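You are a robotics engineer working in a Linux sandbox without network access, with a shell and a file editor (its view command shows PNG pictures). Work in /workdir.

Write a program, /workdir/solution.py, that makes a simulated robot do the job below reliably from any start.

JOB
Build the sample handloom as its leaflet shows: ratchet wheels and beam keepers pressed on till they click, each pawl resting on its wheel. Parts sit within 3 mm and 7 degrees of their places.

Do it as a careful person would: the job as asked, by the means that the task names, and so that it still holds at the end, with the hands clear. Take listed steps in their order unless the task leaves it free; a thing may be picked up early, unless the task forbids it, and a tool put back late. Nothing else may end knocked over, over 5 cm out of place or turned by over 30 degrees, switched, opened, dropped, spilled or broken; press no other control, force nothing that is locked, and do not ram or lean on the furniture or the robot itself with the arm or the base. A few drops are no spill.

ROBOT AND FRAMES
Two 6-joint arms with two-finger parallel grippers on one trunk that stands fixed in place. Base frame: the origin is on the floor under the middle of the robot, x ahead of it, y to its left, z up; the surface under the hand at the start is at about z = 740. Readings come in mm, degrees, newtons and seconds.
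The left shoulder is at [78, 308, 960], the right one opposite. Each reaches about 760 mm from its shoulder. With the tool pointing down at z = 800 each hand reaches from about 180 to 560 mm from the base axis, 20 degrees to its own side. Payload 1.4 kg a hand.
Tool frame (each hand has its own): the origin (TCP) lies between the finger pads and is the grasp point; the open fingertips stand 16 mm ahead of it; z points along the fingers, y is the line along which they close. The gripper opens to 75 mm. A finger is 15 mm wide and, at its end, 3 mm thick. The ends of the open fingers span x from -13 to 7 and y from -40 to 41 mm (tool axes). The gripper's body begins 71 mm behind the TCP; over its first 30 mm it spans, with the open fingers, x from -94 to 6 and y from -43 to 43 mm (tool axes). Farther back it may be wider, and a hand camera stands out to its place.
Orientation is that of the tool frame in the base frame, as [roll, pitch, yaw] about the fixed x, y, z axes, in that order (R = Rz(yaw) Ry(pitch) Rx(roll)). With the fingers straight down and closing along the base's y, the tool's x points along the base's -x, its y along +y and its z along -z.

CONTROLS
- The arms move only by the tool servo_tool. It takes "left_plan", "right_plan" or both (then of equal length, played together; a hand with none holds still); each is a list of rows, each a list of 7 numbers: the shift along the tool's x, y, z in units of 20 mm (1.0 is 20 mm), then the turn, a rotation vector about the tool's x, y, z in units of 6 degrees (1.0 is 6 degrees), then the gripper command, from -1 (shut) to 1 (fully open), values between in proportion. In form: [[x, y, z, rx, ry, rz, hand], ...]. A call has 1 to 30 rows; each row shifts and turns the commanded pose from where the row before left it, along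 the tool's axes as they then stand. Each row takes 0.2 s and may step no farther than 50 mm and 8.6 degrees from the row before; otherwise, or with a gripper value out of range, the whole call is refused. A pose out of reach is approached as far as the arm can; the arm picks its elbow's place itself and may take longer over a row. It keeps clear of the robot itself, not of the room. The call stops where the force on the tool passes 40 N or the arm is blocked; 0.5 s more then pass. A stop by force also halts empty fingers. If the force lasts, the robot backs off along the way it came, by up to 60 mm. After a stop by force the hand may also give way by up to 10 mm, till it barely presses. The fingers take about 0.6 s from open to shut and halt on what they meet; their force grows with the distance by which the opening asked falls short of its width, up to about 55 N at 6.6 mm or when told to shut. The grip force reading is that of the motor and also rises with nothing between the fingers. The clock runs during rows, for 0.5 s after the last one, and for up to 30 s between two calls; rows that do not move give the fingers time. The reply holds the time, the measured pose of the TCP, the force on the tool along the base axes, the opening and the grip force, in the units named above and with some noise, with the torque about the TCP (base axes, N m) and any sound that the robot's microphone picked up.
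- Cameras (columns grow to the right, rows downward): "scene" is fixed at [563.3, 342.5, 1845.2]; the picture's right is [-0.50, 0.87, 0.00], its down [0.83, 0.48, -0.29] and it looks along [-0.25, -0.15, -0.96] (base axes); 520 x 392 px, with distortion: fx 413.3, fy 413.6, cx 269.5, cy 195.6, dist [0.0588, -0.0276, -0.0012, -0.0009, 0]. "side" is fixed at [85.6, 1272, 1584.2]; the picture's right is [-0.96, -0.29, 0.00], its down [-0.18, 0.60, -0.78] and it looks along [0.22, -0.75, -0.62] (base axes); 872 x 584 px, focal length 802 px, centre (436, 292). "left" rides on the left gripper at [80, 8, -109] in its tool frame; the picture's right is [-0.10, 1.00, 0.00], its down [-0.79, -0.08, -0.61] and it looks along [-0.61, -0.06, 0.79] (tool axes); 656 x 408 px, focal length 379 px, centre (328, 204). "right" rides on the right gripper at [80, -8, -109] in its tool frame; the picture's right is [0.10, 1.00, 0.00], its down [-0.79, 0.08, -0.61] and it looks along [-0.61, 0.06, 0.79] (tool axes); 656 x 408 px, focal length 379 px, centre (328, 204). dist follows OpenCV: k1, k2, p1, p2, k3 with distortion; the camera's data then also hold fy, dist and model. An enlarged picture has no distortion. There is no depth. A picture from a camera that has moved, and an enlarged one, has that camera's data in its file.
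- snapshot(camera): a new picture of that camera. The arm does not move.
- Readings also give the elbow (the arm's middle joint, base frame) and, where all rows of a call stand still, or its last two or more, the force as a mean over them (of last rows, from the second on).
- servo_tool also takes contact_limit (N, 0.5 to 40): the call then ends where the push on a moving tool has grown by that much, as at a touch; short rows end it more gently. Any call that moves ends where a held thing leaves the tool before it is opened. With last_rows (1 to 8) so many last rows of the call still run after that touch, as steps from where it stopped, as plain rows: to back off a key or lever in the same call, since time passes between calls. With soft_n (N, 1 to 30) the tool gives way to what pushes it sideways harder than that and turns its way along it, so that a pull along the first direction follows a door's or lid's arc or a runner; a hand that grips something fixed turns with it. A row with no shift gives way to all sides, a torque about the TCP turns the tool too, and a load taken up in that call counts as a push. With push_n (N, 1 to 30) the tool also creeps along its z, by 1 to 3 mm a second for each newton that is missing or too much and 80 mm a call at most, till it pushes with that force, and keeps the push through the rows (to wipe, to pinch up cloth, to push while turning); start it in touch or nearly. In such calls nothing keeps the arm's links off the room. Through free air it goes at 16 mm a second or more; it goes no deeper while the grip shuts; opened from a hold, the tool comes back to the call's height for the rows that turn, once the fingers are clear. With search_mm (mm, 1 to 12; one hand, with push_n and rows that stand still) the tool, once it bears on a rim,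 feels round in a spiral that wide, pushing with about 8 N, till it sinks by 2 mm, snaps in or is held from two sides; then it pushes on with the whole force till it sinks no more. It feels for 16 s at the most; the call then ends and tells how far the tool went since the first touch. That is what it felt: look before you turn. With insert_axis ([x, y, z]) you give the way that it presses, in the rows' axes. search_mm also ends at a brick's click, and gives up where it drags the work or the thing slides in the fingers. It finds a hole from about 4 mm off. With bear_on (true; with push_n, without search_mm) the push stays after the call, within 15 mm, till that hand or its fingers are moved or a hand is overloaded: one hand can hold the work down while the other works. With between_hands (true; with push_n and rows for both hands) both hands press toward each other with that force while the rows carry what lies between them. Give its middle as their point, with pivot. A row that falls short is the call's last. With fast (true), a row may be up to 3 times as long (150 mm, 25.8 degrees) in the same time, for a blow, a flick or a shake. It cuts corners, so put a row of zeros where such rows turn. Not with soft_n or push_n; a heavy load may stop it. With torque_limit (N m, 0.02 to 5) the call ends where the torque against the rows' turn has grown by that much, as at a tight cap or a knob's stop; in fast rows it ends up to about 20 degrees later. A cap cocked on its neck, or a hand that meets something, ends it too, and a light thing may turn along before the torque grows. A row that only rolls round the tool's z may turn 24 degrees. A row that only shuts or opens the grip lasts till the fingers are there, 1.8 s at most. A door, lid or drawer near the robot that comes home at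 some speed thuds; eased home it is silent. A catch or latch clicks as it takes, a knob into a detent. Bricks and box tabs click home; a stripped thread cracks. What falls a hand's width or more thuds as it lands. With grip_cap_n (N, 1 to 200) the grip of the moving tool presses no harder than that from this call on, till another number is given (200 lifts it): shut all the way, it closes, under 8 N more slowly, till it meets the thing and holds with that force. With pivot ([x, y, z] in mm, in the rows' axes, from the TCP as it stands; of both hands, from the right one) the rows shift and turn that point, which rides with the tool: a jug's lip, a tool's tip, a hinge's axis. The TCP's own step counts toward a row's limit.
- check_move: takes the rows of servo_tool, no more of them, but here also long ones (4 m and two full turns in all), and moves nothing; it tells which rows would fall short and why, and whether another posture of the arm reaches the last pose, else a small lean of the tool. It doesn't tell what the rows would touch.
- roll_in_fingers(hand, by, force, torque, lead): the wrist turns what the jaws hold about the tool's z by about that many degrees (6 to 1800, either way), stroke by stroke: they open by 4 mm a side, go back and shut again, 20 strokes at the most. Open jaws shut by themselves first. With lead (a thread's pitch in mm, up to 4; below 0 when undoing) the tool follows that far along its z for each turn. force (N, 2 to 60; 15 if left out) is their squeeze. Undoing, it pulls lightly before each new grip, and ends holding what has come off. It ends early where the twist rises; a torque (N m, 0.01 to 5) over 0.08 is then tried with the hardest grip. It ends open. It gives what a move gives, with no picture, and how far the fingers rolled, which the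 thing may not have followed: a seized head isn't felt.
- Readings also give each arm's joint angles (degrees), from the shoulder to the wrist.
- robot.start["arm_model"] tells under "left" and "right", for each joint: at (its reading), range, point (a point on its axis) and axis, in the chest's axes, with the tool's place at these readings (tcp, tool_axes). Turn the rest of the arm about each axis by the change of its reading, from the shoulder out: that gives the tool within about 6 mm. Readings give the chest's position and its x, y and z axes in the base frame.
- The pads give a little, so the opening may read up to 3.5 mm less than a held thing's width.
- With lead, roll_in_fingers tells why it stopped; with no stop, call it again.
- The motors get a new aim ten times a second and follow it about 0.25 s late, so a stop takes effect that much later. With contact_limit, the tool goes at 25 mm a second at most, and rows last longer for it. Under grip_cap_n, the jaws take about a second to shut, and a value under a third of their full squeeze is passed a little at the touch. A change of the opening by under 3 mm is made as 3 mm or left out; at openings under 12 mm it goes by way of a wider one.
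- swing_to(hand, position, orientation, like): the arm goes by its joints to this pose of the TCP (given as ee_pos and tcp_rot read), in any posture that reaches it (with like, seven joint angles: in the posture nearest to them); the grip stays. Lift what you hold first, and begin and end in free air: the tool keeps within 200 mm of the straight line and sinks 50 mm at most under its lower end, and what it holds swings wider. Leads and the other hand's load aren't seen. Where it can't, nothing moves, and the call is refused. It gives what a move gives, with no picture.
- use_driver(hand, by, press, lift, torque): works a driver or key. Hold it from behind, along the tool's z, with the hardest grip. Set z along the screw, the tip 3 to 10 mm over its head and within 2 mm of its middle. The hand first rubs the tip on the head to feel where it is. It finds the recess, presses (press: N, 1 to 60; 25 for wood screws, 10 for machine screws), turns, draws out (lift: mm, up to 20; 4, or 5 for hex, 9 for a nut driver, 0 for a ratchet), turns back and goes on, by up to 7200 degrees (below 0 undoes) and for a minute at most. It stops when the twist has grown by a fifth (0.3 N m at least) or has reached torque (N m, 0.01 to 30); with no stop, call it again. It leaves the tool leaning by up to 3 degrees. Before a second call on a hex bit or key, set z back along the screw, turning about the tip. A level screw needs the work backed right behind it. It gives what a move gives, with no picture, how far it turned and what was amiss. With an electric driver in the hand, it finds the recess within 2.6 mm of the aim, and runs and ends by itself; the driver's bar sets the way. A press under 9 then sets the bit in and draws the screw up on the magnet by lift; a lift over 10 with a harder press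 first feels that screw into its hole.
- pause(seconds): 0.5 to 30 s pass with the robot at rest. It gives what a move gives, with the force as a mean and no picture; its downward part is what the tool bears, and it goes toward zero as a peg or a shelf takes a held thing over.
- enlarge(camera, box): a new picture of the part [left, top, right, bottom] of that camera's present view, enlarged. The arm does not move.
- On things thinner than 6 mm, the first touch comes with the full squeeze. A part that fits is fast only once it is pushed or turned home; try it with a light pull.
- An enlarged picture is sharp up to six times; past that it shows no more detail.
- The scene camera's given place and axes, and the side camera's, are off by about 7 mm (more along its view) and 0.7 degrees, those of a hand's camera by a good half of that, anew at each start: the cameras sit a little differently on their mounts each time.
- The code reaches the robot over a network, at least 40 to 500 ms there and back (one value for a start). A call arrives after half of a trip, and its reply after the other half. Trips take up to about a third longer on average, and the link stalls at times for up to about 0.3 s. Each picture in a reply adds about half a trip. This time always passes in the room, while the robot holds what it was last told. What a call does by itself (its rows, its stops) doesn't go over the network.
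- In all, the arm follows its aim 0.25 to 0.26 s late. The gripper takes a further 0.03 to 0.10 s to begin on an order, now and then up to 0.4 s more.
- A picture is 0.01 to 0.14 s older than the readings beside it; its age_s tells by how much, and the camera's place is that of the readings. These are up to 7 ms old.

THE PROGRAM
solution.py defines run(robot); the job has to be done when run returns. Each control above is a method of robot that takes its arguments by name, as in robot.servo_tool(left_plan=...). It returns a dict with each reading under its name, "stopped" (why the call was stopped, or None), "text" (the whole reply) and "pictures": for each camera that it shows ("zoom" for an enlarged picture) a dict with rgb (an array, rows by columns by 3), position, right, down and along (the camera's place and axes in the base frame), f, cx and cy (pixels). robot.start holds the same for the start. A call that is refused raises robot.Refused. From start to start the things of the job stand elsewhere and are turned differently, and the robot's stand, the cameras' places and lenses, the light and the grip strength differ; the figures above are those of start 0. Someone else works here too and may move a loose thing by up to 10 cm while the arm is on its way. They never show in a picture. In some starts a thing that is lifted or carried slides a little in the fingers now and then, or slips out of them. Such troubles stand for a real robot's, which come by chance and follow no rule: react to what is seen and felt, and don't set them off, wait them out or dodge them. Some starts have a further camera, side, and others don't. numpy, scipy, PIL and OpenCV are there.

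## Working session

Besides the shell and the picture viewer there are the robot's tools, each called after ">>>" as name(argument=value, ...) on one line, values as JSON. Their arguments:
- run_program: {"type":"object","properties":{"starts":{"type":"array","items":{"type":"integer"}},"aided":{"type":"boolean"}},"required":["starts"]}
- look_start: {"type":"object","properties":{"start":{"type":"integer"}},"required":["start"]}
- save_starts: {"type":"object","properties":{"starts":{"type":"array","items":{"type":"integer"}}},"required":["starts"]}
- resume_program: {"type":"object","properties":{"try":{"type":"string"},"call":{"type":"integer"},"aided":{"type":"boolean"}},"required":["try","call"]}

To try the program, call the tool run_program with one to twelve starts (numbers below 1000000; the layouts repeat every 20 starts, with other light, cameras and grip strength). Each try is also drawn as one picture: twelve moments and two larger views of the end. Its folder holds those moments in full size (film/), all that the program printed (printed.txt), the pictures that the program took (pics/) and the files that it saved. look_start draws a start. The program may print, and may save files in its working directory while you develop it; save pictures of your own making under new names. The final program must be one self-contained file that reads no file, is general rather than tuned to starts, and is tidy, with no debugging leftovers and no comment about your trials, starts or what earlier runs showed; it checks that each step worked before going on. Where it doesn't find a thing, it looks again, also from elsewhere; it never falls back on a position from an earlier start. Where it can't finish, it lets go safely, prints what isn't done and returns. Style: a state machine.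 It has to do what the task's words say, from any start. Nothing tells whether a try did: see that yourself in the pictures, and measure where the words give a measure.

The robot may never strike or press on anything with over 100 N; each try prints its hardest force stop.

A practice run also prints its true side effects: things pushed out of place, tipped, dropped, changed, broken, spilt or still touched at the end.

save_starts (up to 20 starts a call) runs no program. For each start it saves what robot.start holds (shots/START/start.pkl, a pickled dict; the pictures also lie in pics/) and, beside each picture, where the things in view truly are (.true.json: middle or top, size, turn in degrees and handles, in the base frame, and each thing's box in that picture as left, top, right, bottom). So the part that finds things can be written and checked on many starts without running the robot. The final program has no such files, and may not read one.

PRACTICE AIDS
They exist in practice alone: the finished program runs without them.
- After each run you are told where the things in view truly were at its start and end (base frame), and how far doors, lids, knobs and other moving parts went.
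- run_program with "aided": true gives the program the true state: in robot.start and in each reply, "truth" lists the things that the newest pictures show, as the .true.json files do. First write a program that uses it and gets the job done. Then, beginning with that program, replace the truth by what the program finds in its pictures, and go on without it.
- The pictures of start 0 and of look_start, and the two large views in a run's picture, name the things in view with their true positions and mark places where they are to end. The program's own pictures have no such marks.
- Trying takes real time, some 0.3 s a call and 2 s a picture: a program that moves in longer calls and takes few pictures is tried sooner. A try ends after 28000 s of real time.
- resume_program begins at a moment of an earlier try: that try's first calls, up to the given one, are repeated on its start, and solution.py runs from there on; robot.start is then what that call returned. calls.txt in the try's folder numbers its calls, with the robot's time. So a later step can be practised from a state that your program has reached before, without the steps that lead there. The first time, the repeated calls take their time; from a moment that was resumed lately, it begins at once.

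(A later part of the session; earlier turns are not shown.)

```bash
cd /workdir && cat src/g_world.py
```

```text
# ---------------------------------------------------------------- what is where

class World:
    """The arms and the things as far as they are known, and the ways of looking at them."""

    def __init__(self, robot):
        self.robot = robot
        self.arms = [Arm(robot, name) for name in ('left', 'right')]
        self.trunk = Thing('trunk', TRUNK, pose())
        self.things = [Thing('table', SHAPES['table'], flat(0, 0, TABLE)), self.trunk, Thing('shoulders', SHOULDERS, pose())]
        self.overhead, self.built, self.anchors = None, {}, {}

    def named(self, name):
        return [t for t in self.things if t.name == name]

    @property
    def base(self):
        return self.named('base')[0]

    @property
    def holders(self):
        return [t for t in self.things if t.name in FLOORS]

    def riders(self, holder):
        return [holder] + [t for t in self.things if t.holder is holder]

    def other(self, arm):
        return next(a for a in self.arms if a is not arm)

    def nearest(self, point):
        return min(self.arms, key=lambda arm: np.linalg.norm(arm.nominal[:3, 3] - point))

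    def holder_under(self, part):
        """The tray or base that a part lies on, if any."""
        return next((t for t in self.holders
                     if (np.abs(apply(inv(t.T) @ part.T, part.shape.middle) - t.shape.middle)
                         < (t.shape.high - t.shape.low) / 2)[:2].all()), None)

    def build_in(self, part, seat):
        self.built[part], part.T, part.holder = seat, self.base.T @ seat, self.base

    def bodies(self):
        return [t for arm in self.arms for t in arm.body()]

    def mover(self, arm, opening=None):
        things = self.things + self.other(arm).body()
        return Mover(arm, things, max(arm.opening, arm.asked) if opening is None else opening, arm.load, arm.grip)

    def travel(self, arm, q):
        arm.watching = False
        arm.play(self.mover(arm).rows(arm.aim, q))
        if apart(arm.tool, arm.aimed)[0] > 12:
            arm.aim = arm.q

    def reach(self, arm, tool):
        """Takes the tool from anywhere to a pose in free air."""
        arm.local = np.eye(4)
        q = arm.joints(tool)
        if not np.isfinite(strain(q)):
            raise Setback('out of reach')
        self.travel(arm, q)

    def park(self, arm):
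        arm.local = np.eye(4)
        if np.abs(arm.aim - arm.parked).max() > 1:
            self.travel(arm, arm.parked)

    def zoomed(self, camera, T, point=None, size=None):
        """A view from a camera at T: all of it, or the part that is size mm high round a point."""
        whole = View(self.robot.start['pictures'][camera], T)
        middle, extent = whole.size / 2, whole.size
        if point is not None:
            middle, depth = whole.project(point)
            extent = whole.size * np.clip(size * whole.f / depth / whole.size[1], 1 / 6, 1)
        corner = np.clip(middle - extent / 2, 0, whole.size - extent)
        reply = self.robot.enlarge(camera=camera, box=np.r_[corner, corner + extent].round().astype(int).tolist())
        return View(reply['pictures']['zoom'], T)

    def sliding(self, holder, shift, degrees):
        return Freedom(self.riders(holder), apply(holder.T, holder.shape.middle), (shift, shift, 0), (0, 0, degrees))

    def unseen(self, things):
        """All that may hide some things from above."""
        return [t for t in self.things if t not in things] + self.bodies()

    def locate(self, view, holder, centre, span, yaws):
        """Looks for a tray, the base or the leaflet, with what it holds, up to span from centre."""
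        things, level, options = self.riders(holder), TABLE - holder.shape.low[2], []
        group, known = [(t.shape, inv(holder.T) @ t.T) for t in things], self.unseen(things)

        def put(T):
            for thing, (_, local) in zip(things, group):
                thing.T = T @ local
        taken = [apply(t.T, t.shape.middle) for t in self.holders if t is not holder]
        found = [T for _, T in hunt(view, group, known, (*centre, level), span, 8, yaws, 24)
                 if all(np.linalg.norm((apply(T, holder.shape.middle) - point)[:2]) > 200 for point in taken)]
        before = holder.T
        for T in found[:4]:
            put(hunt(view, group, known, T[:3, 3], (60, 60), 4, heading(T) + np.arange(-8, 9, 2), 1)[0][1])
            fit = Fit([view], things, known + things, [Freedom(things, holder.T[:3, 3], (8, 8, 0), (0, 0, 2)),
                                                       Freedom(things, holder.T[:3, 3], (0, 0, 6), (0.6, 0.6, 0))], 24)
            if fit.support[holder] > 0.4:
                options.append((fit.score, flat(*holder.T[:2, 3], level, heading(holder.T))))
        put(max(options, key=lambda option: option[0], default=(0, before))[1])
        if not options:
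            raise Setback(f'the {holder.name} is not to be seen')

    def survey(self):
        """Finds the big things in the picture from above, and that camera's true pose with them."""
        del self.things[3:]
        self.overhead = camera_pose(self.robot.start['pictures']['scene'])
        whole = self.zoomed('scene', self.overhead)
        for name, yaws in (('fittings tray', range(0, 360, 8)), ('base', range(0, 180, 8)),
                           ('frame tray', range(0, 360, 8)), ('leaflet', range(-48, 49, 8))):
            holder = Thing(name, SHAPES[name], pose())
            self.things += [holder] + [Thing(kind, SHAPES[kind], T, holder) for kind, T in PACKING.get(name, [])]
            self.locate(whole, holder, (520, 250), (350, 750), yaws)
        views = [whole] + [self.zoomed('scene', self.overhead, apply(t.T, t.shape.middle), 380) for t in self.holders]
        big, middle = self.holders + self.named('leaflet'), self.base.T[:3, 3]
        freedoms = [Freedom(views + self.things[3:], middle, (12, 12, 0), (0, 0, 0.7)),
                    Freedom(views, middle, (0, 0, 10), (0.7, 0.7, 0))]
        Fit(views, big + [self.trunk], self.things + self.bodies(), freedoms + [self.sliding(t, 4, 1) for t in big], 64)
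        self.overhead, self.anchors = whole.T, {t: t.T for t in self.holders}

    def refit(self, holder):
        """Looks from above where a tray or the base stands now."""
        for _ in range(2):
            view = self.zoomed('scene', self.overhead, apply(holder.T, holder.shape.middle), 420)
            fit = Fit([view], self.riders(holder), self.things + self.bodies(), [self.sliding(holder, 5, 1.5)], 48)
            self.anchors[holder] = holder.T
            if fit.support[holder] > 0.6:
                return
            self.locate(self.zoomed('scene', self.overhead), holder, holder.T[:2, 3], (250, 250),
                        heading(holder.T) + np.arange(-64, 65, 8))

    def vantage(self, arm, point, bearing, slope, distance):
        """The tool pose from which the hand's camera sees a point past the fingers; bearing is from the arm's foot."""
        x, y = point[:2] - arm.nominal[:2, 3]
        R = turn(Z, math.degrees(math.atan2(y, x)) + bearing) @ turn(Y, slope - 69) @ DOWN
        return pose(point - R @ (distance * turn(Y, -21) @ Z + arm.mount[:3, 3]), R)

    @staticmethod
    def find_mount(arm, pictures):
        """Finds where the camera sits on the hand by the fingers in some of its pictures."""
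        fingers, nominal = [Thing('finger', shape, T[0]) for shape, T in hand_pieces(pose()[None], arm.opening)[:3]], arm.nominal_mount
        for spread in (1, 2):
            views = [View(picture, nominal) for picture in pictures]
            freedom = Freedom(views, nominal[:3, 3], spread * np.array((2.7, 2.7, 7)), 0.25, nominal[:3, :3])
            if min(Fit(views, fingers[:2], fingers, [freedom], 64 * spread ** 2).support.values()) > 0.65:
                arm.mount = views[0].T
                return

    def calibrate(self, arm):
        """Finds an arm's errors by how its camera sees the things from several postures, each unlike those before."""
        tray = self.named('frame tray' if arm.side > 0 else 'fittings tray')[0]
        near, far, pictures, postures = apply(tray.T, tray.shape.middle), self.base.T[:3, 3], [], []
        stands = itertools.product((0, 40, -40, 75, -75), (55, 72, 42), (0.5, 0.0, 1.0), (400, 480))
        shots = np.array([self.vantage(arm, near + share * (far - near), bearing, slope, distance)
                          for bearing, slope, share, distance in stands])
        arm.forget()
        while len(arm.sightings) < 6 and len(pictures) < 10:
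            qs = arm.joints(shots)
            qs = qs[strain(qs) < 3]
            lower = arm.joints(shifted(arm.links(qs)[3], (20, 0, -45)))
            qs = qs[self.mover(arm).room(np.where(np.isfinite(lower), lower, qs)) > 15]
            if not len(qs):
                break
            postures.append(max(qs, key=lambda q: min([40, *(np.abs(q - other).max() for other in postures)])))
            self.travel(arm, postures[-1])
            pictures.append(self.robot.snapshot(camera=arm.name)['pictures'][arm.name])
            self.find_mount(arm, pictures)
            view = View(pictures[-1], arm.tool @ arm.mount)
            riding = self.riding(arm, view)
            seen = self.holders + [t for t in self.things if t.name.endswith(('side', 'beam'))]
            fit = Fit([view], seen, self.things + riding.members[1:] + self.other(arm).body(), [riding], 100, 150)
            if fit.share(seen) > 0.5:
                arm.learn(view.T, riding.basis @ fit.spread @ riding.basis.T)
        if len(arm.sightings) < 3 or arm.mount is arm.nominal_mount:
            raise Setback(f'the {arm.name} camera does not show the things')

    @staticmethod
    def riding(arm, view):
        """The freedom of a hand's camera, with all that rides with it."""
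        freedom = Freedom([view] + arm.body()[:3] + ([arm.load] if arm.load else []), arm.tool[:3, 3], 1, 1)
        freedom.basis = arm.camera_doubt()
        return freedom.since(arm.camera(arm.q, arm.errors))

    def watch(self, arm, point, things, eye, slopes=(12, 25, 38, 52, 68)):
        """Brings a free hand to where its camera shows some things round a point, from another side than an eye."""
        arm.local, arm.watching, options = np.eye(4), False, []
        stands = itertools.product(range(-100, 101, 20), slopes, (250, 320, 400, 480, 560, 640))
        qs = arm.joints(np.array([self.vantage(arm, point, *stand) for stand in stands]))
        qs = qs[strain(qs) < 2]
        qs = qs[self.mover(arm, OPEN).room(qs, 24.0) > 23] if len(qs) else qs
        points = [apply(t.T, t.shape.points) for t in things]
        points = [p[np.argsort(np.linalg.norm(p - point, axis=1))[:360:8]] for p in points]
        screens, sight = self.things + self.other(arm).body(), unit(point - eye)
        for q in qs:
            lens = (arm.links(q)[3, 0] @ arm.mount)[:3, 3]
            seen = [(cast(lens, p - lens, screens, lambda t: t.shape.fringe)[0] > 0.997).mean() + 0.02 for p in points]
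            across = np.linalg.norm(np.cross(unit(point - lens), sight))
            options.append((seen[0] * np.mean(seen[1:] or 1) * across / (1 + strain(q) + np.abs(q - arm.aim).max() / 200), q))
        if options:
            self.travel(arm, max(options, key=lambda option: option[0])[1])
            arm.watching = True
            if arm.asked < OPEN:
                arm.jaws(OPEN)

    def show(self, point, thing, eye=None):
        """Has one hand watch a thing round a point, with the other one parked. Tells which, if either can."""
        for arm in (self.nearest(point), self.other(self.nearest(point))):
            self.park(self.other(arm))
            self.watch(arm, point, [thing], self.overhead[:3, 3] if eye is None else eye, (35, 45, 55, 68))
            if arm.watching:
                return arm
        return None

    def play(self):
        """Puts the built parts back in their seats, and tells their freedoms in them."""
        axes, freedoms = self.base.T[:3, :3], []
        for part, seat in self.built.items():
            part.T = self.base.T @ seat
            freedoms.append(Freedom([part], part.T[:3, 3], *PLAY[part.name.split()[-1]], axes))
        rocking = [t for t in self.built if not t.name.endswith(('side', 'post', 'heddle'))]
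        return freedoms + [Freedom(rocking, self.base.T[:3, 3], (0, 1.5, 0), 0, axes)]

    @staticmethod
    def slipping(arm, slack):
        """Puts a hand's load flush with the pads, and tells its freedom to slide on them by about slack mm."""
        tool, slipped = arm.tool, untwist(arm.grip @ inv(arm.flush), np.zeros(3)) * (1, 0, 1, 0, 1, 0)
        arm.load.T = tool @ twist(slipped, np.zeros(3)) @ arm.flush
        along_x, _, along_z = slack + 0.012 * np.ptp(apply(arm.grip, arm.load.shape.corners), axis=0)
        return Freedom([arm.load], tool[:3, 3], (along_x, 0.4, along_z), (0.5, 2 * slack, 0.5), tool[:3, :3])

    def look(self, arm, parts=(), freedoms=(), starts=12, close=None, slack=1.5):
        """Fits the trays, the loom, the hand's load and some more parts to a picture from the hand.

        The part close is also looked at from above, and by the other hand if that is watching."""
        views, other = [View(self.robot.snapshot(camera=arm.name)['pictures'][arm.name], arm.tool @ arm.mount)], self.other(arm)
        riding, steady = self.riding(arm, views[0]), [*self.holders, *self.built]
        placing = [riding] + [self.sliding(t, 1.5, 0.4).since(self.anchors[t]) for t in self.holders]
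        if close:
            field = apply(close.T, close.shape.middle), close.shape.reach + 170
            views.append(self.zoomed('scene', self.overhead, *field))
            if other.watching:
                views.append(self.zoomed(other.name, other.tool @ other.mount, *field))
                placing.append(self.riding(other, views[-1]))
        freedoms = [*placing, *freedoms, *self.play()] + ([self.slipping(arm, slack)] if arm.load else [])
        parts = list(dict.fromkeys(filter(None, [*parts, *steady, arm.load])))
        scene = self.things + riding.members[1:4] + arm.body()[3:] + other.body()
        fit = Fit(views, parts, scene, freedoms, starts, 160)
        seen = sum(fit.count[t] for t in steady)
        if fit.share(steady) < 0.58 and seen > 30:
            for freedom in placing:
                freedom.basis = 3 * freedom.basis
            fit = Fit(views, parts, scene, freedoms, 64, 160)
        if close:
            self.anchors.update({t: t.T for t in self.holders if fit.shares(t, 50).get(views[1], 0) > 0.6})
        elif fit.share(steady) > 0.65 and seen > 120 and arm.unfamiliar:
            arm.learn(views[0].T, riding.basis @ fit.spread[:6, :6] @ riding.basis.T)
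        for seeing, view in zip((arm, other), views[::2]):
            seeing.local = view.T @ inv(seeing.camera(seeing.q, seeing.errors))
        if arm.load:
            arm.grip = inv(arm.tool) @ arm.load.T
        return fit


class Search:
    """Finds a part anew that is not where it was thought to be."""

    TILE, LIKELY, SURE = 240.0, 0.45, 0.6

    def __init__(self, world, part, misses):
        """misses holds the points at which it was found before, to no avail."""
        self.world, self.part, self.shape, self.misses = world, part, part.shape, misses
        self.known, self.last = [t for t in world.things if t is not part], part.T
        self.middle = np.r_[apply(part.T, self.shape.middle)[:2], TABLE + 15]
        self.packed = [t.T @ T for t in world.holders for kind, T in PACKING.get(t.name, []) if kind == part.name]

    def doubt(self, point):
        """Grows for each miss at a point, and far from the trays, the base and where the part was last."""
        far = min(np.linalg.norm(point - self.middle), *(t.shape.depth(apply(inv(t.T), [point]))[0] for t in self.world.holders))
        return 0.08 * sum(np.linalg.norm(point - miss) < 12 for miss in self.misses) + max(far - 50, 0) / 400

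    def from_above(self, point, size):
        for arm in self.world.arms:
            self.world.park(arm)
        view = self.world.zoomed('scene', self.world.overhead, point, size)
        view.screens = self.world.bodies()
        return view

    def from_hand(self, point, size, eye=None):
        arm = self.world.show(point, Thing(self.part.name, self.shape, pose(point - self.shape.middle)), eye)
        if not arm:
            return None
        self.world.look(arm, starts=24)
        view = self.world.zoomed(arm.name, arm.tool @ arm.mount, point, size)
        view.screens = arm.body()[:3]
        return view

    def guesses(self, seeing, centre):
        """The likeliest poses at which the part lies round centre, with their scores."""
        view = seeing(centre, self.TILE + 2.2 * self.shape.reach)
        if not view:
            return
        clues = Clues(view, self.known, self.shape, centre, 0.55 * self.TILE)
        for R in attitudes(self.part.name, False):
            chart = clues.chart(R)
            ray, height = clues.ray(chart), -((self.shape.corners - self.shape.middle) @ R[2]).min()
            point = view.eye + ray * (min(cast(view.eye, ray[None], self.known)[0][0], 2000) + height / min(ray[2], -0.1))
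            if np.linalg.norm(point - centre) < self.TILE:
                yield chart.max() - self.doubt(point), pose(point - R @ self.shape.middle, R)

    def candidates(self, views, point):
        """Some poses round a point, unlike each other, that agree with the views."""
        shape, span = self.shape, 21 + self.shape.reach / 8
        clues = [Clues(view, self.known, shape, point, 1.5 * span) for view in views]
        grid = point + span * np.array(list(itertools.product(np.linspace(-1, 1, 19), repeat=3)))
        grid = grid[grid[:, 2] > TABLE + 3]
        cells, Rs, found, poses = [c.cells(grid) for c in clues], attitudes(self.part.name, True), [], []
        for R in Rs[np.argsort([-clues[0].chart(R).max() for R in Rs])[:400]]:
            scores = sum(c.chart(R)[where] for c, where in zip(clues, cells))
            found.append((scores.max(), pose(grid[scores.argmax()] - R @ shape.middle, R)))
        for _, T in sorted(found, key=lambda option: -option[0]):
            if len(poses) < 10 and all(shape.depth(apply(inv(T) @ other, shape.corners)).max() > 3 for other in poses):
                poses.append(T)
        return poses

    def freedom(self):
        half = (self.shape.high - self.shape.low) / 2
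        return Freedom([self.part], apply(self.part.T, self.shape.middle), 2.5, 180 / np.sqrt(half @ half - half ** 2), self.part.T[:3, :3])

    def polish(self, views, T, jolt=0.0):
        """Fits the part to the views, from about the pose T. Tells how well it fits and rests on things, and its pose."""
        part, cameras = self.part, [view.T for view in views]
        part.T = T
        self.freedom().move(jolt * np.ones(6))
        fit = Fit(views, [part], self.world.things, [self.freedom()] + [Freedom([v], v.eye, 0.8, 0) for v in views[1:]], 16, 140)
        shares = [(marks.trust > 0.55).sum() / (len(marks.trust) + 8) for marks in fit.marks if len(marks.trust) > 8]
        for view, camera in zip(views, cameras):
            view.T = camera
        packed = any(apart(T, part.T)[0] < 4 for T in self.packed)
        gap = 0 if packed else Obstacles(self.known).room([(self.shape, part.T[None])], 30.0)[0]
        return sum(shares) / max(len(shares), 2) - max((gap - 2) / 25, (-gap - 2) / 10, 0), part.T

    def identify(self, views, guess):
        """The best of the poses round a guess, with its score."""
        packed = [T for T in self.packed if apart(T, guess)[0] < 30]
        options = [self.polish(views, T) for T in [guess, *packed, *self.candidates(views, apply(guess, self.shape.middle))]]
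        rng = np.random.default_rng(0)
        for k in range(18):
            options.sort(key=lambda option: -option[0])
            options.append(self.polish(views, options[k % 3][1], rng.normal(size=6) * (k > 2)))
        score, T = max(options, key=lambda option: option[0])
        return score - self.doubt(apply(T, self.shape.middle)), T

    def examine(self, guess):
        """Looks at a place from above, and with a hand from two sides."""
        point, size, self.part.T = apply(guess, self.shape.middle), 2 * self.shape.reach + 80, guess
        views = [self.from_above(point, size)]
        for _ in range(2):
            views += filter(None, [self.from_hand(point, size, views[-1].eye)])
        return self.identify(views, guess) if len(views) > 1 else (0.0, guess)

    def run(self):
        """Looks round where the part was last, then all over the table, and at last with the hands. Tells whether it found it."""
        world, across = self.world, unit(np.cross(self.world.overhead[:3, 0], Z))
        tiles = [self.middle + self.TILE * (i * across + j * np.cross(across, Z)) for i in range(-5, 6) for j in range(-5, 6)]
        tiles = sorted((p for p in tiles if p[0] > 80 and np.linalg.norm(p - world.nearest(p).nominal[:3, 3]) < 720),
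                       key=lambda p: np.linalg.norm(p - self.middle))
        best, tried = (0.0, self.last), []
        guesses = [(np.inf, self.last)] if self.last[2, 3] < TABLE + 130 else []
        for seeing, centres in ((self.from_above, tiles[:1]), (self.from_above, tiles[1:]), (self.from_hand, tiles[:9])):
            guesses += [guess for centre in centres for guess in self.guesses(seeing, centre)]
            enough = len(tried) + (3 if len(centres) == 1 else 4)
            for score, T in sorted(guesses, key=lambda guess: -guess[0]):
                point = apply(T, self.shape.middle)
                fresh = all(np.linalg.norm(point - other) > 20 for other in tried)
                if fresh and score >= self.LIKELY and len(tried) < enough and best[0] < self.SURE + 0.1:
                    tried.append(point)
                    best = max(best, self.examine(T), key=lambda option: option[0])
            if best[0] > self.SURE:
                break
        self.part.T = best[1] if best[0] > self.SURE else self.last
        return best[0] > self.SURE
```

```bash
cd /workdir && cat src/f_loom.py
```

```text
# ---------------------------------------------------------------- the loom

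U, V = 0, 1


class Fitting:
    """How a kind of part goes home, along way in the base's frame. U and V are the two directions across that way.

    The part leads with a point nose mm ahead of its origin. rims tells with how many mm to go it can land on
    something, and in which directions it is then to be swept. In each direction it comes leaning by slant degrees
    and aside mm from its middle, and its guides may give way by give mm. For the last short mm there is no room
    for the fingers to open."""

    def __init__(self, nose, rims, slant, aside, give=(0, 0), way=-Z, short=0.0, clicks=False):
        self.nose, self.rims, self.way, self.short, self.clicks = nose, rims, way, short, clicks
        self.slant, self.aside, self.give = (np.array(pair, float) for pair in (slant, aside, give))
        self.levels = np.array([max((left for left, axes in rims.items() if axis in axes), default=0) for axis in (U, V)])
        self.entry = max(rims) + 2


FITTINGS = {
    'side': Fitting(0, {14: (V, U), 7: (U,)}, (1, 12), (3, 4), (4, 0)),
    'post': Fitting(0, {17: (V, U)}, (8, 8), (4, 4)),
    'rail': Fitting(-18, {36: (V,), 18: (U,)}, (12, 0), (3.5, 0), (0, 4)),
    'beam': Fitting(0, {41: (V,), 30: (U,)}, (0, 0), (0, 0), (0, 3)),
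    'wheel': Fitting(7, {17: (V,)}, (0, -12), (0, 3), way=Y, short=9, clicks=True),
    'keeper': Fitting(17, {17: (U,), 7: (V,)}, (12, 0), (4, 0), clicks=True),
    'pawl': Fitting(5, {16: (V,)}, (0, -12), (0, 3), way=Y, short=7),
    'heddle': Fitting(0, {74: (U,), 67: (U, V)}, (10, 3.5), (3.5, 3), (4, 4)),
    'shuttle': Fitting(5, {8: (U,)}, (8, 0), (4, 0), (2, 4)),
}


# How loosely the parts sit in the loom: sigmas of their shift in mm and their turn in degrees, in the base's axes.
PLAY = {'side': ((0.3, 0.4, 0), (1.5, 0, 0)), 'post': ((0.3, 0.3, 0), (0.8, 0.8, 0)), 'rail': ((0.4, 0.8, 0), 0),
        'beam': ((0.3, 1.8, 0), 0), 'wheel': ((0, 2, 0), (0, 6, 0)), 'keeper': ((0, 1, 0), 0),
        'pawl': ((0, 1.5, 0), (0, 3, 0)), 'heddle': ((1, 1, 0), 0), 'shuttle': ((1, 1, 0), 0)}


class Place:
    """Where a part belongs, in the base's frame. It is put in at T, from where it settles at home."""

    def __init__(self, kind, home, T=None):
        self.kind, self.home, self.fitting = kind, home, FITTINGS[kind.split()[-1]]
        self.T = home if T is None else T
        self.settling = home @ inv(self.T)
        self.part, self.done, self.fast, self.pressed = None, False, False, False

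    def holds(self, T):
        """Tells whether the part, at the pose T in the base's frame, sits here."""
        shape, off = SHAPES[self.kind], inv(self.home) @ T
        return np.linalg.norm(apply(off, shape.middle) - shape.middle) < 3.5 and shape.depth(apply(off, shape.corners)).max() < 5.5


def pawl_place(s):
    """A pawl goes on raised over its wheel, and with its hub ahead, since a finger is in the way of its tip."""
    return Place('pawl', flat(s * 42, -100, 69.5, 90 - 90 * s) @ spun(X, 90) @ spun(Z, -3),
                 flat(s * 42, -99, 69.5, 90 - 93 * s) @ spun(X, 90) @ spun(Z, 5))


def leaflet_steps():
    return [
        [Place('plain side', flat(0, 85, -14)), Place('pinned side', flat(0, -85, -14))],
        [Place('post', flat(0, 64, -17, 180)), Place('post', flat(0, -64, -17))]
        + mirrored(lambda s: Place('rail', flat(s * 128, 0, 30, 90))),
        [Place('cloth beam', flat(-85, 0, 40.6, 90)), Place('warp beam', flat(85, 0, 40.6, 90))],
        mirrored(lambda s: Place('wheel', pose((s * 85, -100, 40.6)) @ spun(X, 90)))
        + [Place('keeper', flat(s * 85, t * 85, 66)) for t in (-1, 1) for s in (-1, 1)],
        mirrored(pawl_place) + [Place('heddle', flat(0, 0, 23, 90)), Place('shuttle', flat(-35, 0, 88, 90))]]


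class Hold:
    """A family of grips: the fingertips at one of the tips, closing along across, and pointing along towards
    after a lean about across. They open by gap a side, and only a hold that fits is used to put a part in."""

    def __init__(self, tips, across, towards, width, leans=range(-60, 61, 10), gap=7.0, fits=True, cost=0.0):
        self.width, self.gap, self.fits = width, gap, fits
        self.tools, self.costs = [], []
        for (rank, tip), lean, y in itertools.product(enumerate(tips), leans, (across, -across)):
            z = turn(across, lean) @ towards
            self.tools.append(pose(tip - TIP[2] * z, np.column_stack([np.cross(y, z), y, z])))
            self.costs.append(cost + 0.3 * rank + (lean / 70) ** 2)


class Kind:
    """The grips of a kind of part as tool poses in its frame, and the turns that leave it as it was."""

    def __init__(self, name, holds, alike):
        self.shape, self.alike = SHAPES[name], np.array(alike)
        rows = [(T, cost, h.width, h.gap, h.fits) for h in holds for T, cost in zip(h.tools, h.costs)]
        tools, costs, widths, gaps, fits = (np.array(column) for column in zip(*rows))
        alone = Obstacles([Thing(name, self.shape, pose())])
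        free = alone.room(hand_pieces(tools, widths + 2 * gaps)) > 1.5
        self.tools = (self.alike[:, None] @ tools[free]).reshape(-1, 4, 4)
        self.costs, self.widths, self.gaps, self.fits = (np.tile(a[free], len(alike)) for a in (costs, widths, gaps, fits))
        self.openings = self.widths + 2 * self.gaps


@functools.cache
def kind_of(name):
    same, half_turn = [pose()], [pose(), spun(Z, 180)]
    if name == 'base':
        return Kind(name, [Hold([(x, 98.25, -10) for x in (0, 50, -50, 100, -100)], Y, -Z, 13.5, (-20, 0, 20), 4.0)], half_turn)
    if name.endswith('side'):
        fallen = mirrored(lambda s: Hold([(x, 3 * s, 73) for x in (-107, 107)], X, s * Y, 30.8, (-20, 0, 20), 3.5, False))
        return Kind(name, [Hold([(0, 0, 77), (12, 0, 77), (-12, 0, 77)], Y, -Z, 12)] + fallen, same)
    if name.endswith('beam'):
        tips = [(x, 0, -7) for x in (0, 20, -20, 40, -40)]
        return Kind(name, [Hold(tips, Y, -Z, 34 if name == 'cloth beam' else 40, range(-60, 61, 15), gap=5.0)],
                    [spun(X, a) for a in range(0, 360, 20)])
    if name == 'rail':
        return Kind(name, [Hold([(x, 0, 24) for x in (0, 25, -25)], Y, -Z, 10),
                           Hold([(x, 2.5, 22) for x in (55, -55)], Z, Y, 44, (-30, 0, 30), 5.0, False)], half_turn)
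    if name == 'post':
        return Kind(name, [Hold([(0, 0, 88), (0, 0, 96)], X, -Z, 24),
                           Hold([(0, 0, 40)], X, -Z, 24, (-90, -70, 70, 90), fits=False),
                           Hold([(0, 0, 30)], Y, -Z, 20, (-90, -70, 70, 90), fits=False)], same)
    if name == 'heddle':
        return Kind(name, [Hold([(x, 0, 72) for x in (0, 25, -25)], Y, -Z, 10)], half_turn)
    if name == 'shuttle':
        return Kind(name, [Hold([(x, 0, -4) for x in (0, 20, -20, 40, -40)], Y, -Z, 27, gap=5.0),
                           Hold([(x, 0, 0) for x in (75, -75)], Z, Y, 10, (-30, 0, 30), fits=False)],
                    half_turn + [T @ spun(X, 180) for T in half_turn])
    if name == 'keeper':
        wide = range(-90, 91, 15)
        return Kind(name, [Hold([(0, 0, 2.5), (0, 0, 5), (8, 0, 4), (11, 0, 4)], Y, -Z, 15, wide, gap=5.0),
                           Hold([(0, 0, 2.5), (0, 0, 5), (0, 3, 6), (0, -3, 6)], X, -Z, 30, wide, gap=4.0, cost=0.3),
                           Hold([(0, y, -10) for y in (3, -3)], X, -Z, 12, range(90, 271, 30), 5.0, False),
                           Hold([(0, 0, -8)], Y, -Z, 12, range(90, 271, 30), 5.0, False),
                           Hold([(x, y, -2.5) for x in (-3, 0, 3) for y in (-3, 1)], Z, -Y, 29, range(-90, 91, 10), 4.0, False)], half_turn)
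    if name == 'wheel':
        return Kind(name, [Hold([(0, 0, -4)], Y, -Z, 44, (-40, -20, 0, 20, 40), gap=5.0, fits=False),
                           Hold([(10, 0, 0)], Z, -X, 14, (0,), gap=4.0)],
                    [spun(Z, a) @ spun(X, b) for a in np.arange(0, 360, 22.5) for b in (0, 180)])
    return Kind(name, [Hold([(0, 0, -2.5)], Y, -Z, 18, (-40, -20, 0, 20, 40), gap=5.0, fits=False),
                       Hold([(34, -3, 0)], Z, -Y, 10, gap=4.0)], [pose(), spun(X, 180)])


def upright(up):
    return Rotation.align_vectors([Z], [unit(up)])[0].as_matrix()


def lying(shape, R):
    return pose(-(shape.corners @ R[2]).min() * Z, R)


def rests_of(name):
    """The poses in which a part can lie on the level z = 0; in the first it is safe to put it down."""
    ups = {'post': (Z, X, -X, Y, -Y), 'keeper': (Z, Y, -Z, (0.88, 0, 0.47)), 'rail': (Z, Y), 'heddle': (Z, Y),
           'plain side': (Z, Y, -Y), 'pinned side': (Z, -Y, (0, 0.97, 0.23)), 'pawl': (Z, (-0.08, 1, 0))}.get(name, [Z])
    return [lying(SHAPES[name], upright(up)) for up in ups]


def attitudes(name, tilted):
    """The ways in which a part may lie turned: at rest on a level, or leaning on something as well."""
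    shape, rests = SHAPES[name], [T[:3, :3] for T in rests_of(name)]
    if tilted:
        ups = [turn(Z, 137.5 * k) @ turn(Y, math.degrees(math.acos(1 - (k + 0.5) / 20))) @ Z for k in range(40)]
        rests += [upright(up / np.maximum(shape.high - shape.low, 40) ** 0.75) for up in ups]
    return np.vstack([turns(Z, np.arange(0, 360, np.clip(400 / shape.reach, 4, 12))) @ R for R in rests])


class Leg:
    """One hand's share in moving a part: its grip, the part's pose at the end, and what happens there."""

    PLACE, PASS, PUT_DOWN, PUT_BACK = 'place', 'pass', 'put down', 'put back'

    def __init__(self, arm, tool, width, gap, fits, end=None, ending=None):
        self.arm, self.tool, self.width, self.gap, self.fits = arm, tool, width, gap, fits
        self.opening, self.end, self.ending = width + 2 * gap, end, ending

    def until(self, end, ending):
        return Leg(self.arm, self.tool, self.width, self.gap, self.fits, end, ending)


class Planner:
    """Finds the legs that take a part to its place: directly, from hand to hand, or by way of a put-down."""

    BACK, LIFT, STAND_OFF = 45.0, 45.0, 20.0
    PASSING, RESTING, FREEING = 5.0, 7.0, 50.0

    def __init__(self, arms, things, part, place, base, leeway=0.0, whim=0):
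        """The fingers may brush things by leeway mm. After setbacks, a whim above 0 makes it try other grips."""
        self.arms, self.part, self.kind, self.leeway = arms, part, kind_of(part.name), leeway
        self.costs = self.kind.costs + np.random.default_rng(whim).uniform(0, min(whim, 3), len(self.kind.costs))
        self.things = [t for t in things if t is not part]
        way, short = base[:3, :3] @ place.fitting.way, place.fitting.short
        self.goals = base @ place.T @ self.kind.alike
        self.short, self.out = -way * short, -way * (place.fitting.entry + self.STAND_OFF - short)
        fits, count = self.kind.fits, len(self.kind.tools)
        self.last_costs = {arm: np.full(count, np.inf) for arm in arms}
        self.last_ends = {arm: np.zeros((count, 4, 4)) for arm in arms}
        for arm in arms:
            self.last_costs[arm][fits], self.last_ends[arm][fits] = self.placing(
                arm, self.kind.tools[fits], self.kind.openings[fits])

    def lifting(self, arm, tools, openings, most=150):
        return working(arm, self.things, tools, openings, self.LIFT * Z, self.leeway, most)

    def picking(self, arm, T, costs=0.0):
        """For each grip, the cost of picking the part up from the pose T, on top of the given costs."""
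        costs, kind = costs + self.costs, self.kind
        ks = np.isfinite(costs)
        costs[ks] += self.lifting(arm, T @ kind.tools[ks], kind.openings[ks], 300)
        return costs

    def placing(self, arm, tools, openings):
        """For each of some grips: the cost of putting the part in with it, and the part's pose then."""
        every = (shifted(self.goals, self.short) @ tools[:, None]).reshape(-1, 4, 4)
        _, first, back = np.unique((every.reshape(-1, 16) @ np.sqrt(np.arange(16))).round(4), True, True)
        cost = working(arm, self.things, every[first], np.repeat(openings, len(self.goals))[first], self.out, self.leeway)
        cost = cost[back].reshape(len(tools), -1)
        return cost.min(1), self.goals[cost.argmin(1)]

    def leg(self, arm, k):
        kind = self.kind
        return Leg(arm, kind.tools[k], kind.widths[k], kind.gaps[k], kind.fits[k], self.last_ends[arm][k], Leg.PLACE)

    def plan(self, held=None):
        """The cost and the legs, beginning with the leg held if the part is in a hand already."""
        if held:
            cost, end = self.placing(held.arm, held.tool[None], np.array([held.opening]))
            firsts, plans = [(0.0, held)], [(cost[0] if held.fits else np.inf, [held.until(end[0], Leg.PLACE)])]
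        else:
            firsts, plans = [], []
            for arm in self.arms:
                costs = self.picking(arm, self.part.T)
                firsts += [(costs[k], self.leg(arm, k)) for k in np.argsort(costs)[:25] if np.isfinite(costs[k])]
                costs = costs + self.last_costs[arm]
                plans.append((costs.min(), [self.leg(arm, costs.argmin())]))
        placeable = any(np.isfinite(costs).any() for costs in self.last_costs.values())
        for planning in (self.passing, self.resting, self.freeing) if placeable else ():
            plans += planning(firsts, min(cost for cost, _ in plans))
        cost, legs = min(plans, key=lambda plan: plan[0])
        return cost, legs if np.isfinite(cost) else []

    def passing(self, firsts, limit):
        pairs, plans = [], []
        for cost, leg in firsts:
            taker = next(a for a in self.arms if a is not leg.arm)
            costs = cost + self.PASSING + self.costs + self.last_costs[taker]
            ks = np.argsort(costs)[:min(200, (costs < limit).sum())]
            if len(ks):
                costs = costs[ks] + cramped(self.between_hands(leg, ks) - 1, self.leeway / 2)
                pairs += [(costs[i], leg, self.leg(taker, ks[i])) for i in np.argsort(costs)[:5]]
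        for cost, giving, taking in sorted(pairs, key=lambda pair: pair[0])[:40]:
            if cost + 0.5 < limit:
                effort, end = self.meeting(giving, taking)
                plans.append((cost + effort, [giving.until(end, Leg.PASS), taking]))
                limit = min(limit, cost + effort)
        return plans

    def between_hands(self, leg, ks):
        """The room between the hand of a leg and hands with the grips ks, either of them open."""
        kind, rooms = self.kind, []
        for mine, theirs in ((leg.width, kind.openings), (leg.opening, kind.widths)):
            hand = [Thing('hand', shape, T[0]) for shape, T in hand_pieces(leg.tool[None], mine)]
            rooms.append(Obstacles(hand).room(hand_pieces(kind.tools[ks], theirs[ks]), 8.0))
        return np.minimum(*rooms)

    def meeting(self, giving, taking):
        """The cost of the best pose at which to pass the part on, and that pose."""
        poses = meeting_poses()
        qs = [[leg.arm.joints(poses @ leg.tool @ pose(-back * Z)) for back in (0, self.BACK)] for leg in (giving, taking)]
        cost = sum(strain(q) + (q[:, 3:] ** 2).sum(1) / 12000 for pair in qs for q in pair) / 2
        for k in np.argsort(cost)[:min(8, np.isfinite(cost).sum())]:
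            giver, taker = giving.arm.body(qs[0][0][k], giving.opening), taking.arm.pieces(qs[1][0][k], taking.opening)
            rooms = [Obstacles(giver).room(taker[4:]), Obstacles(giver[4:]).room(taker[:4]),
                     Mover(giving.arm, self.things, giving.opening, self.part, inv(giving.tool)).room([qs[0][0][k]]),
                     Mover(taking.arm, self.things, taking.opening).room([qs[1][0][k]])]
            if min(rooms) > 12:
                return cost[k], poses[k]
        return np.inf, None

    def spots(self, rest, count):
        """Poses in which the part can be left on a tray or on the base, lying as it does in the pose rest."""
        rng, shape = np.random.default_rng(0), self.kind.shape
        floors = [t.T @ pose(rng.uniform(t.shape.low, t.shape.high) * (1, 1, 0) + FLOORS[t.name] * Z)
                  for t in self.things if t.name in FLOORS for _ in range(count)]
        spots = np.array([T @ spun(Z, rng.uniform(0, 360)) @ rest @ self.kind.alike[rng.integers(len(self.kind.alike))]
                          for T in floors])
        under = apply(spots, shape.corners[np.argsort(shape.corners[:, 0])[::1 + len(shape.corners) // 16]])
        under[:, :, 2] = under[:, :, 2].min(1, keepdims=True) - 3
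        borne = [t.shape.depth(apply(inv(t.T), under.reshape(-1, 3))) < 0 for t in self.things if t.name in FLOORS]
        free = Obstacles(self.things).room([(shape, shifted(spots, 8 * Z))], 8.0) > 7.5
        return spots[free & np.any(borne, 0).reshape(len(spots), -1).all(1)]

    def resting(self, firsts, limit):
        if not firsts or limit < self.RESTING + 2:
            return []
        spots, plans = self.spots(rests_of(self.part.name)[0], 500), []
        if not len(spots):
            return []

        def rough(arm, tools, costs):
            at = (spots[:, None] @ tools).reshape(-1, 4, 4)
            return (strain(arm.joints(at)) + 2.5 * (1 + at[:, 2, 2])).reshape(len(spots), -1).T + costs[:, None]
        lasts = {arm: np.argsort(costs + self.costs)[:60] for arm, costs in self.last_costs.items()}
        putting = np.vstack([rough(leg.arm, leg.tool[None], np.array([cost])) for cost, leg in firsts])
        taking = np.vstack([rough(arm, self.kind.tools[ks], self.last_costs[arm][ks]) for arm, ks in lasts.items()])
        total = putting.min(0) + taking.min(0)
        for k in np.argsort(total)[:min(10, np.isfinite(total).sum())]:
            options = [firsts[i] for i in np.argsort(putting[:, k])[:3]]
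            costs = [cost + self.lifting(leg.arm, (spots[k] @ leg.tool)[None], np.array([leg.opening]))[0] for cost, leg in options]
            cost = min(costs) + min(self.picking(arm, spots[k], self.last_costs[arm]).min() for arm in self.arms)
            plans.append((cost + self.RESTING, [options[np.argmin(costs)][1].until(spots[k], Leg.PUT_DOWN)]))
        return plans

    def freeing(self, firsts, limit):
        """As a last resort the part is only put down where there are more ways to take it."""
        plans = []
        for rest in rests_of(self.part.name) if np.isinf(limit) else []:
            spots = self.spots(rest, 200)
            for cost, leg in sorted(firsts, key=lambda first: first[0])[:3]:
                costs = cost + self.lifting(leg.arm, spots @ leg.tool, np.full(len(spots), leg.opening))
                for k in np.argsort(costs)[:min(3, np.isfinite(costs).sum())]:
                    ways = sum(np.isfinite(self.picking(arm, spots[k])).sum() for arm in self.arms)
                    plans.append((self.FREEING + costs[k] + 200 / (ways + 1), [leg.until(spots[k], Leg.PUT_DOWN)]))
            if plans:
                break
        return plans


def working(arm, things, tools, openings, away, leeway=0.0, most=150):
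    """What it costs to work at each of some tool poses, to come along the fingers and to leave by away."""
    qs = [arm.joints(T) for T in (tools, tools @ pose(-Planner.BACK * Z), shifted(tools, away))]
    cost = sum(strain(q) for q in qs) / 3 + 2.5 * (1 + tools[:, 2, 2])
    rows = np.argsort(cost)[:min(most, np.isfinite(cost).sum())]
    total = np.full(len(cost), np.inf)
    if len(rows):
        room = Mover(arm, things, np.tile(openings[rows], 3)).room(np.vstack([q[rows] for q in qs]), 8.0)
        total[rows] = cost[rows] + cramped(room.reshape(3, -1).min(0), leeway)
    return total


def cramped(room, leeway=0.0):
    """What it costs to work with so little room. At a price, up to leeway mm of the least room may be lacking."""
    lack = np.maximum(0.8 - room, 0)
    return np.where(lack <= leeway, 4 / (room + lack) - 0.5 + 14 * lack / max(leeway, 1), np.inf)


@functools.cache
def meeting_poses(count=5000):
    poses = np.tile(np.eye(4), (count, 1, 1))
    poses[:, :3, :3] = Rotation.random(count, 0).as_matrix()
    poses[:, :3, 3] = np.random.default_rng(0).uniform((330, -90, 930), (470, 90, 1020), (count, 3))
    return poses
```

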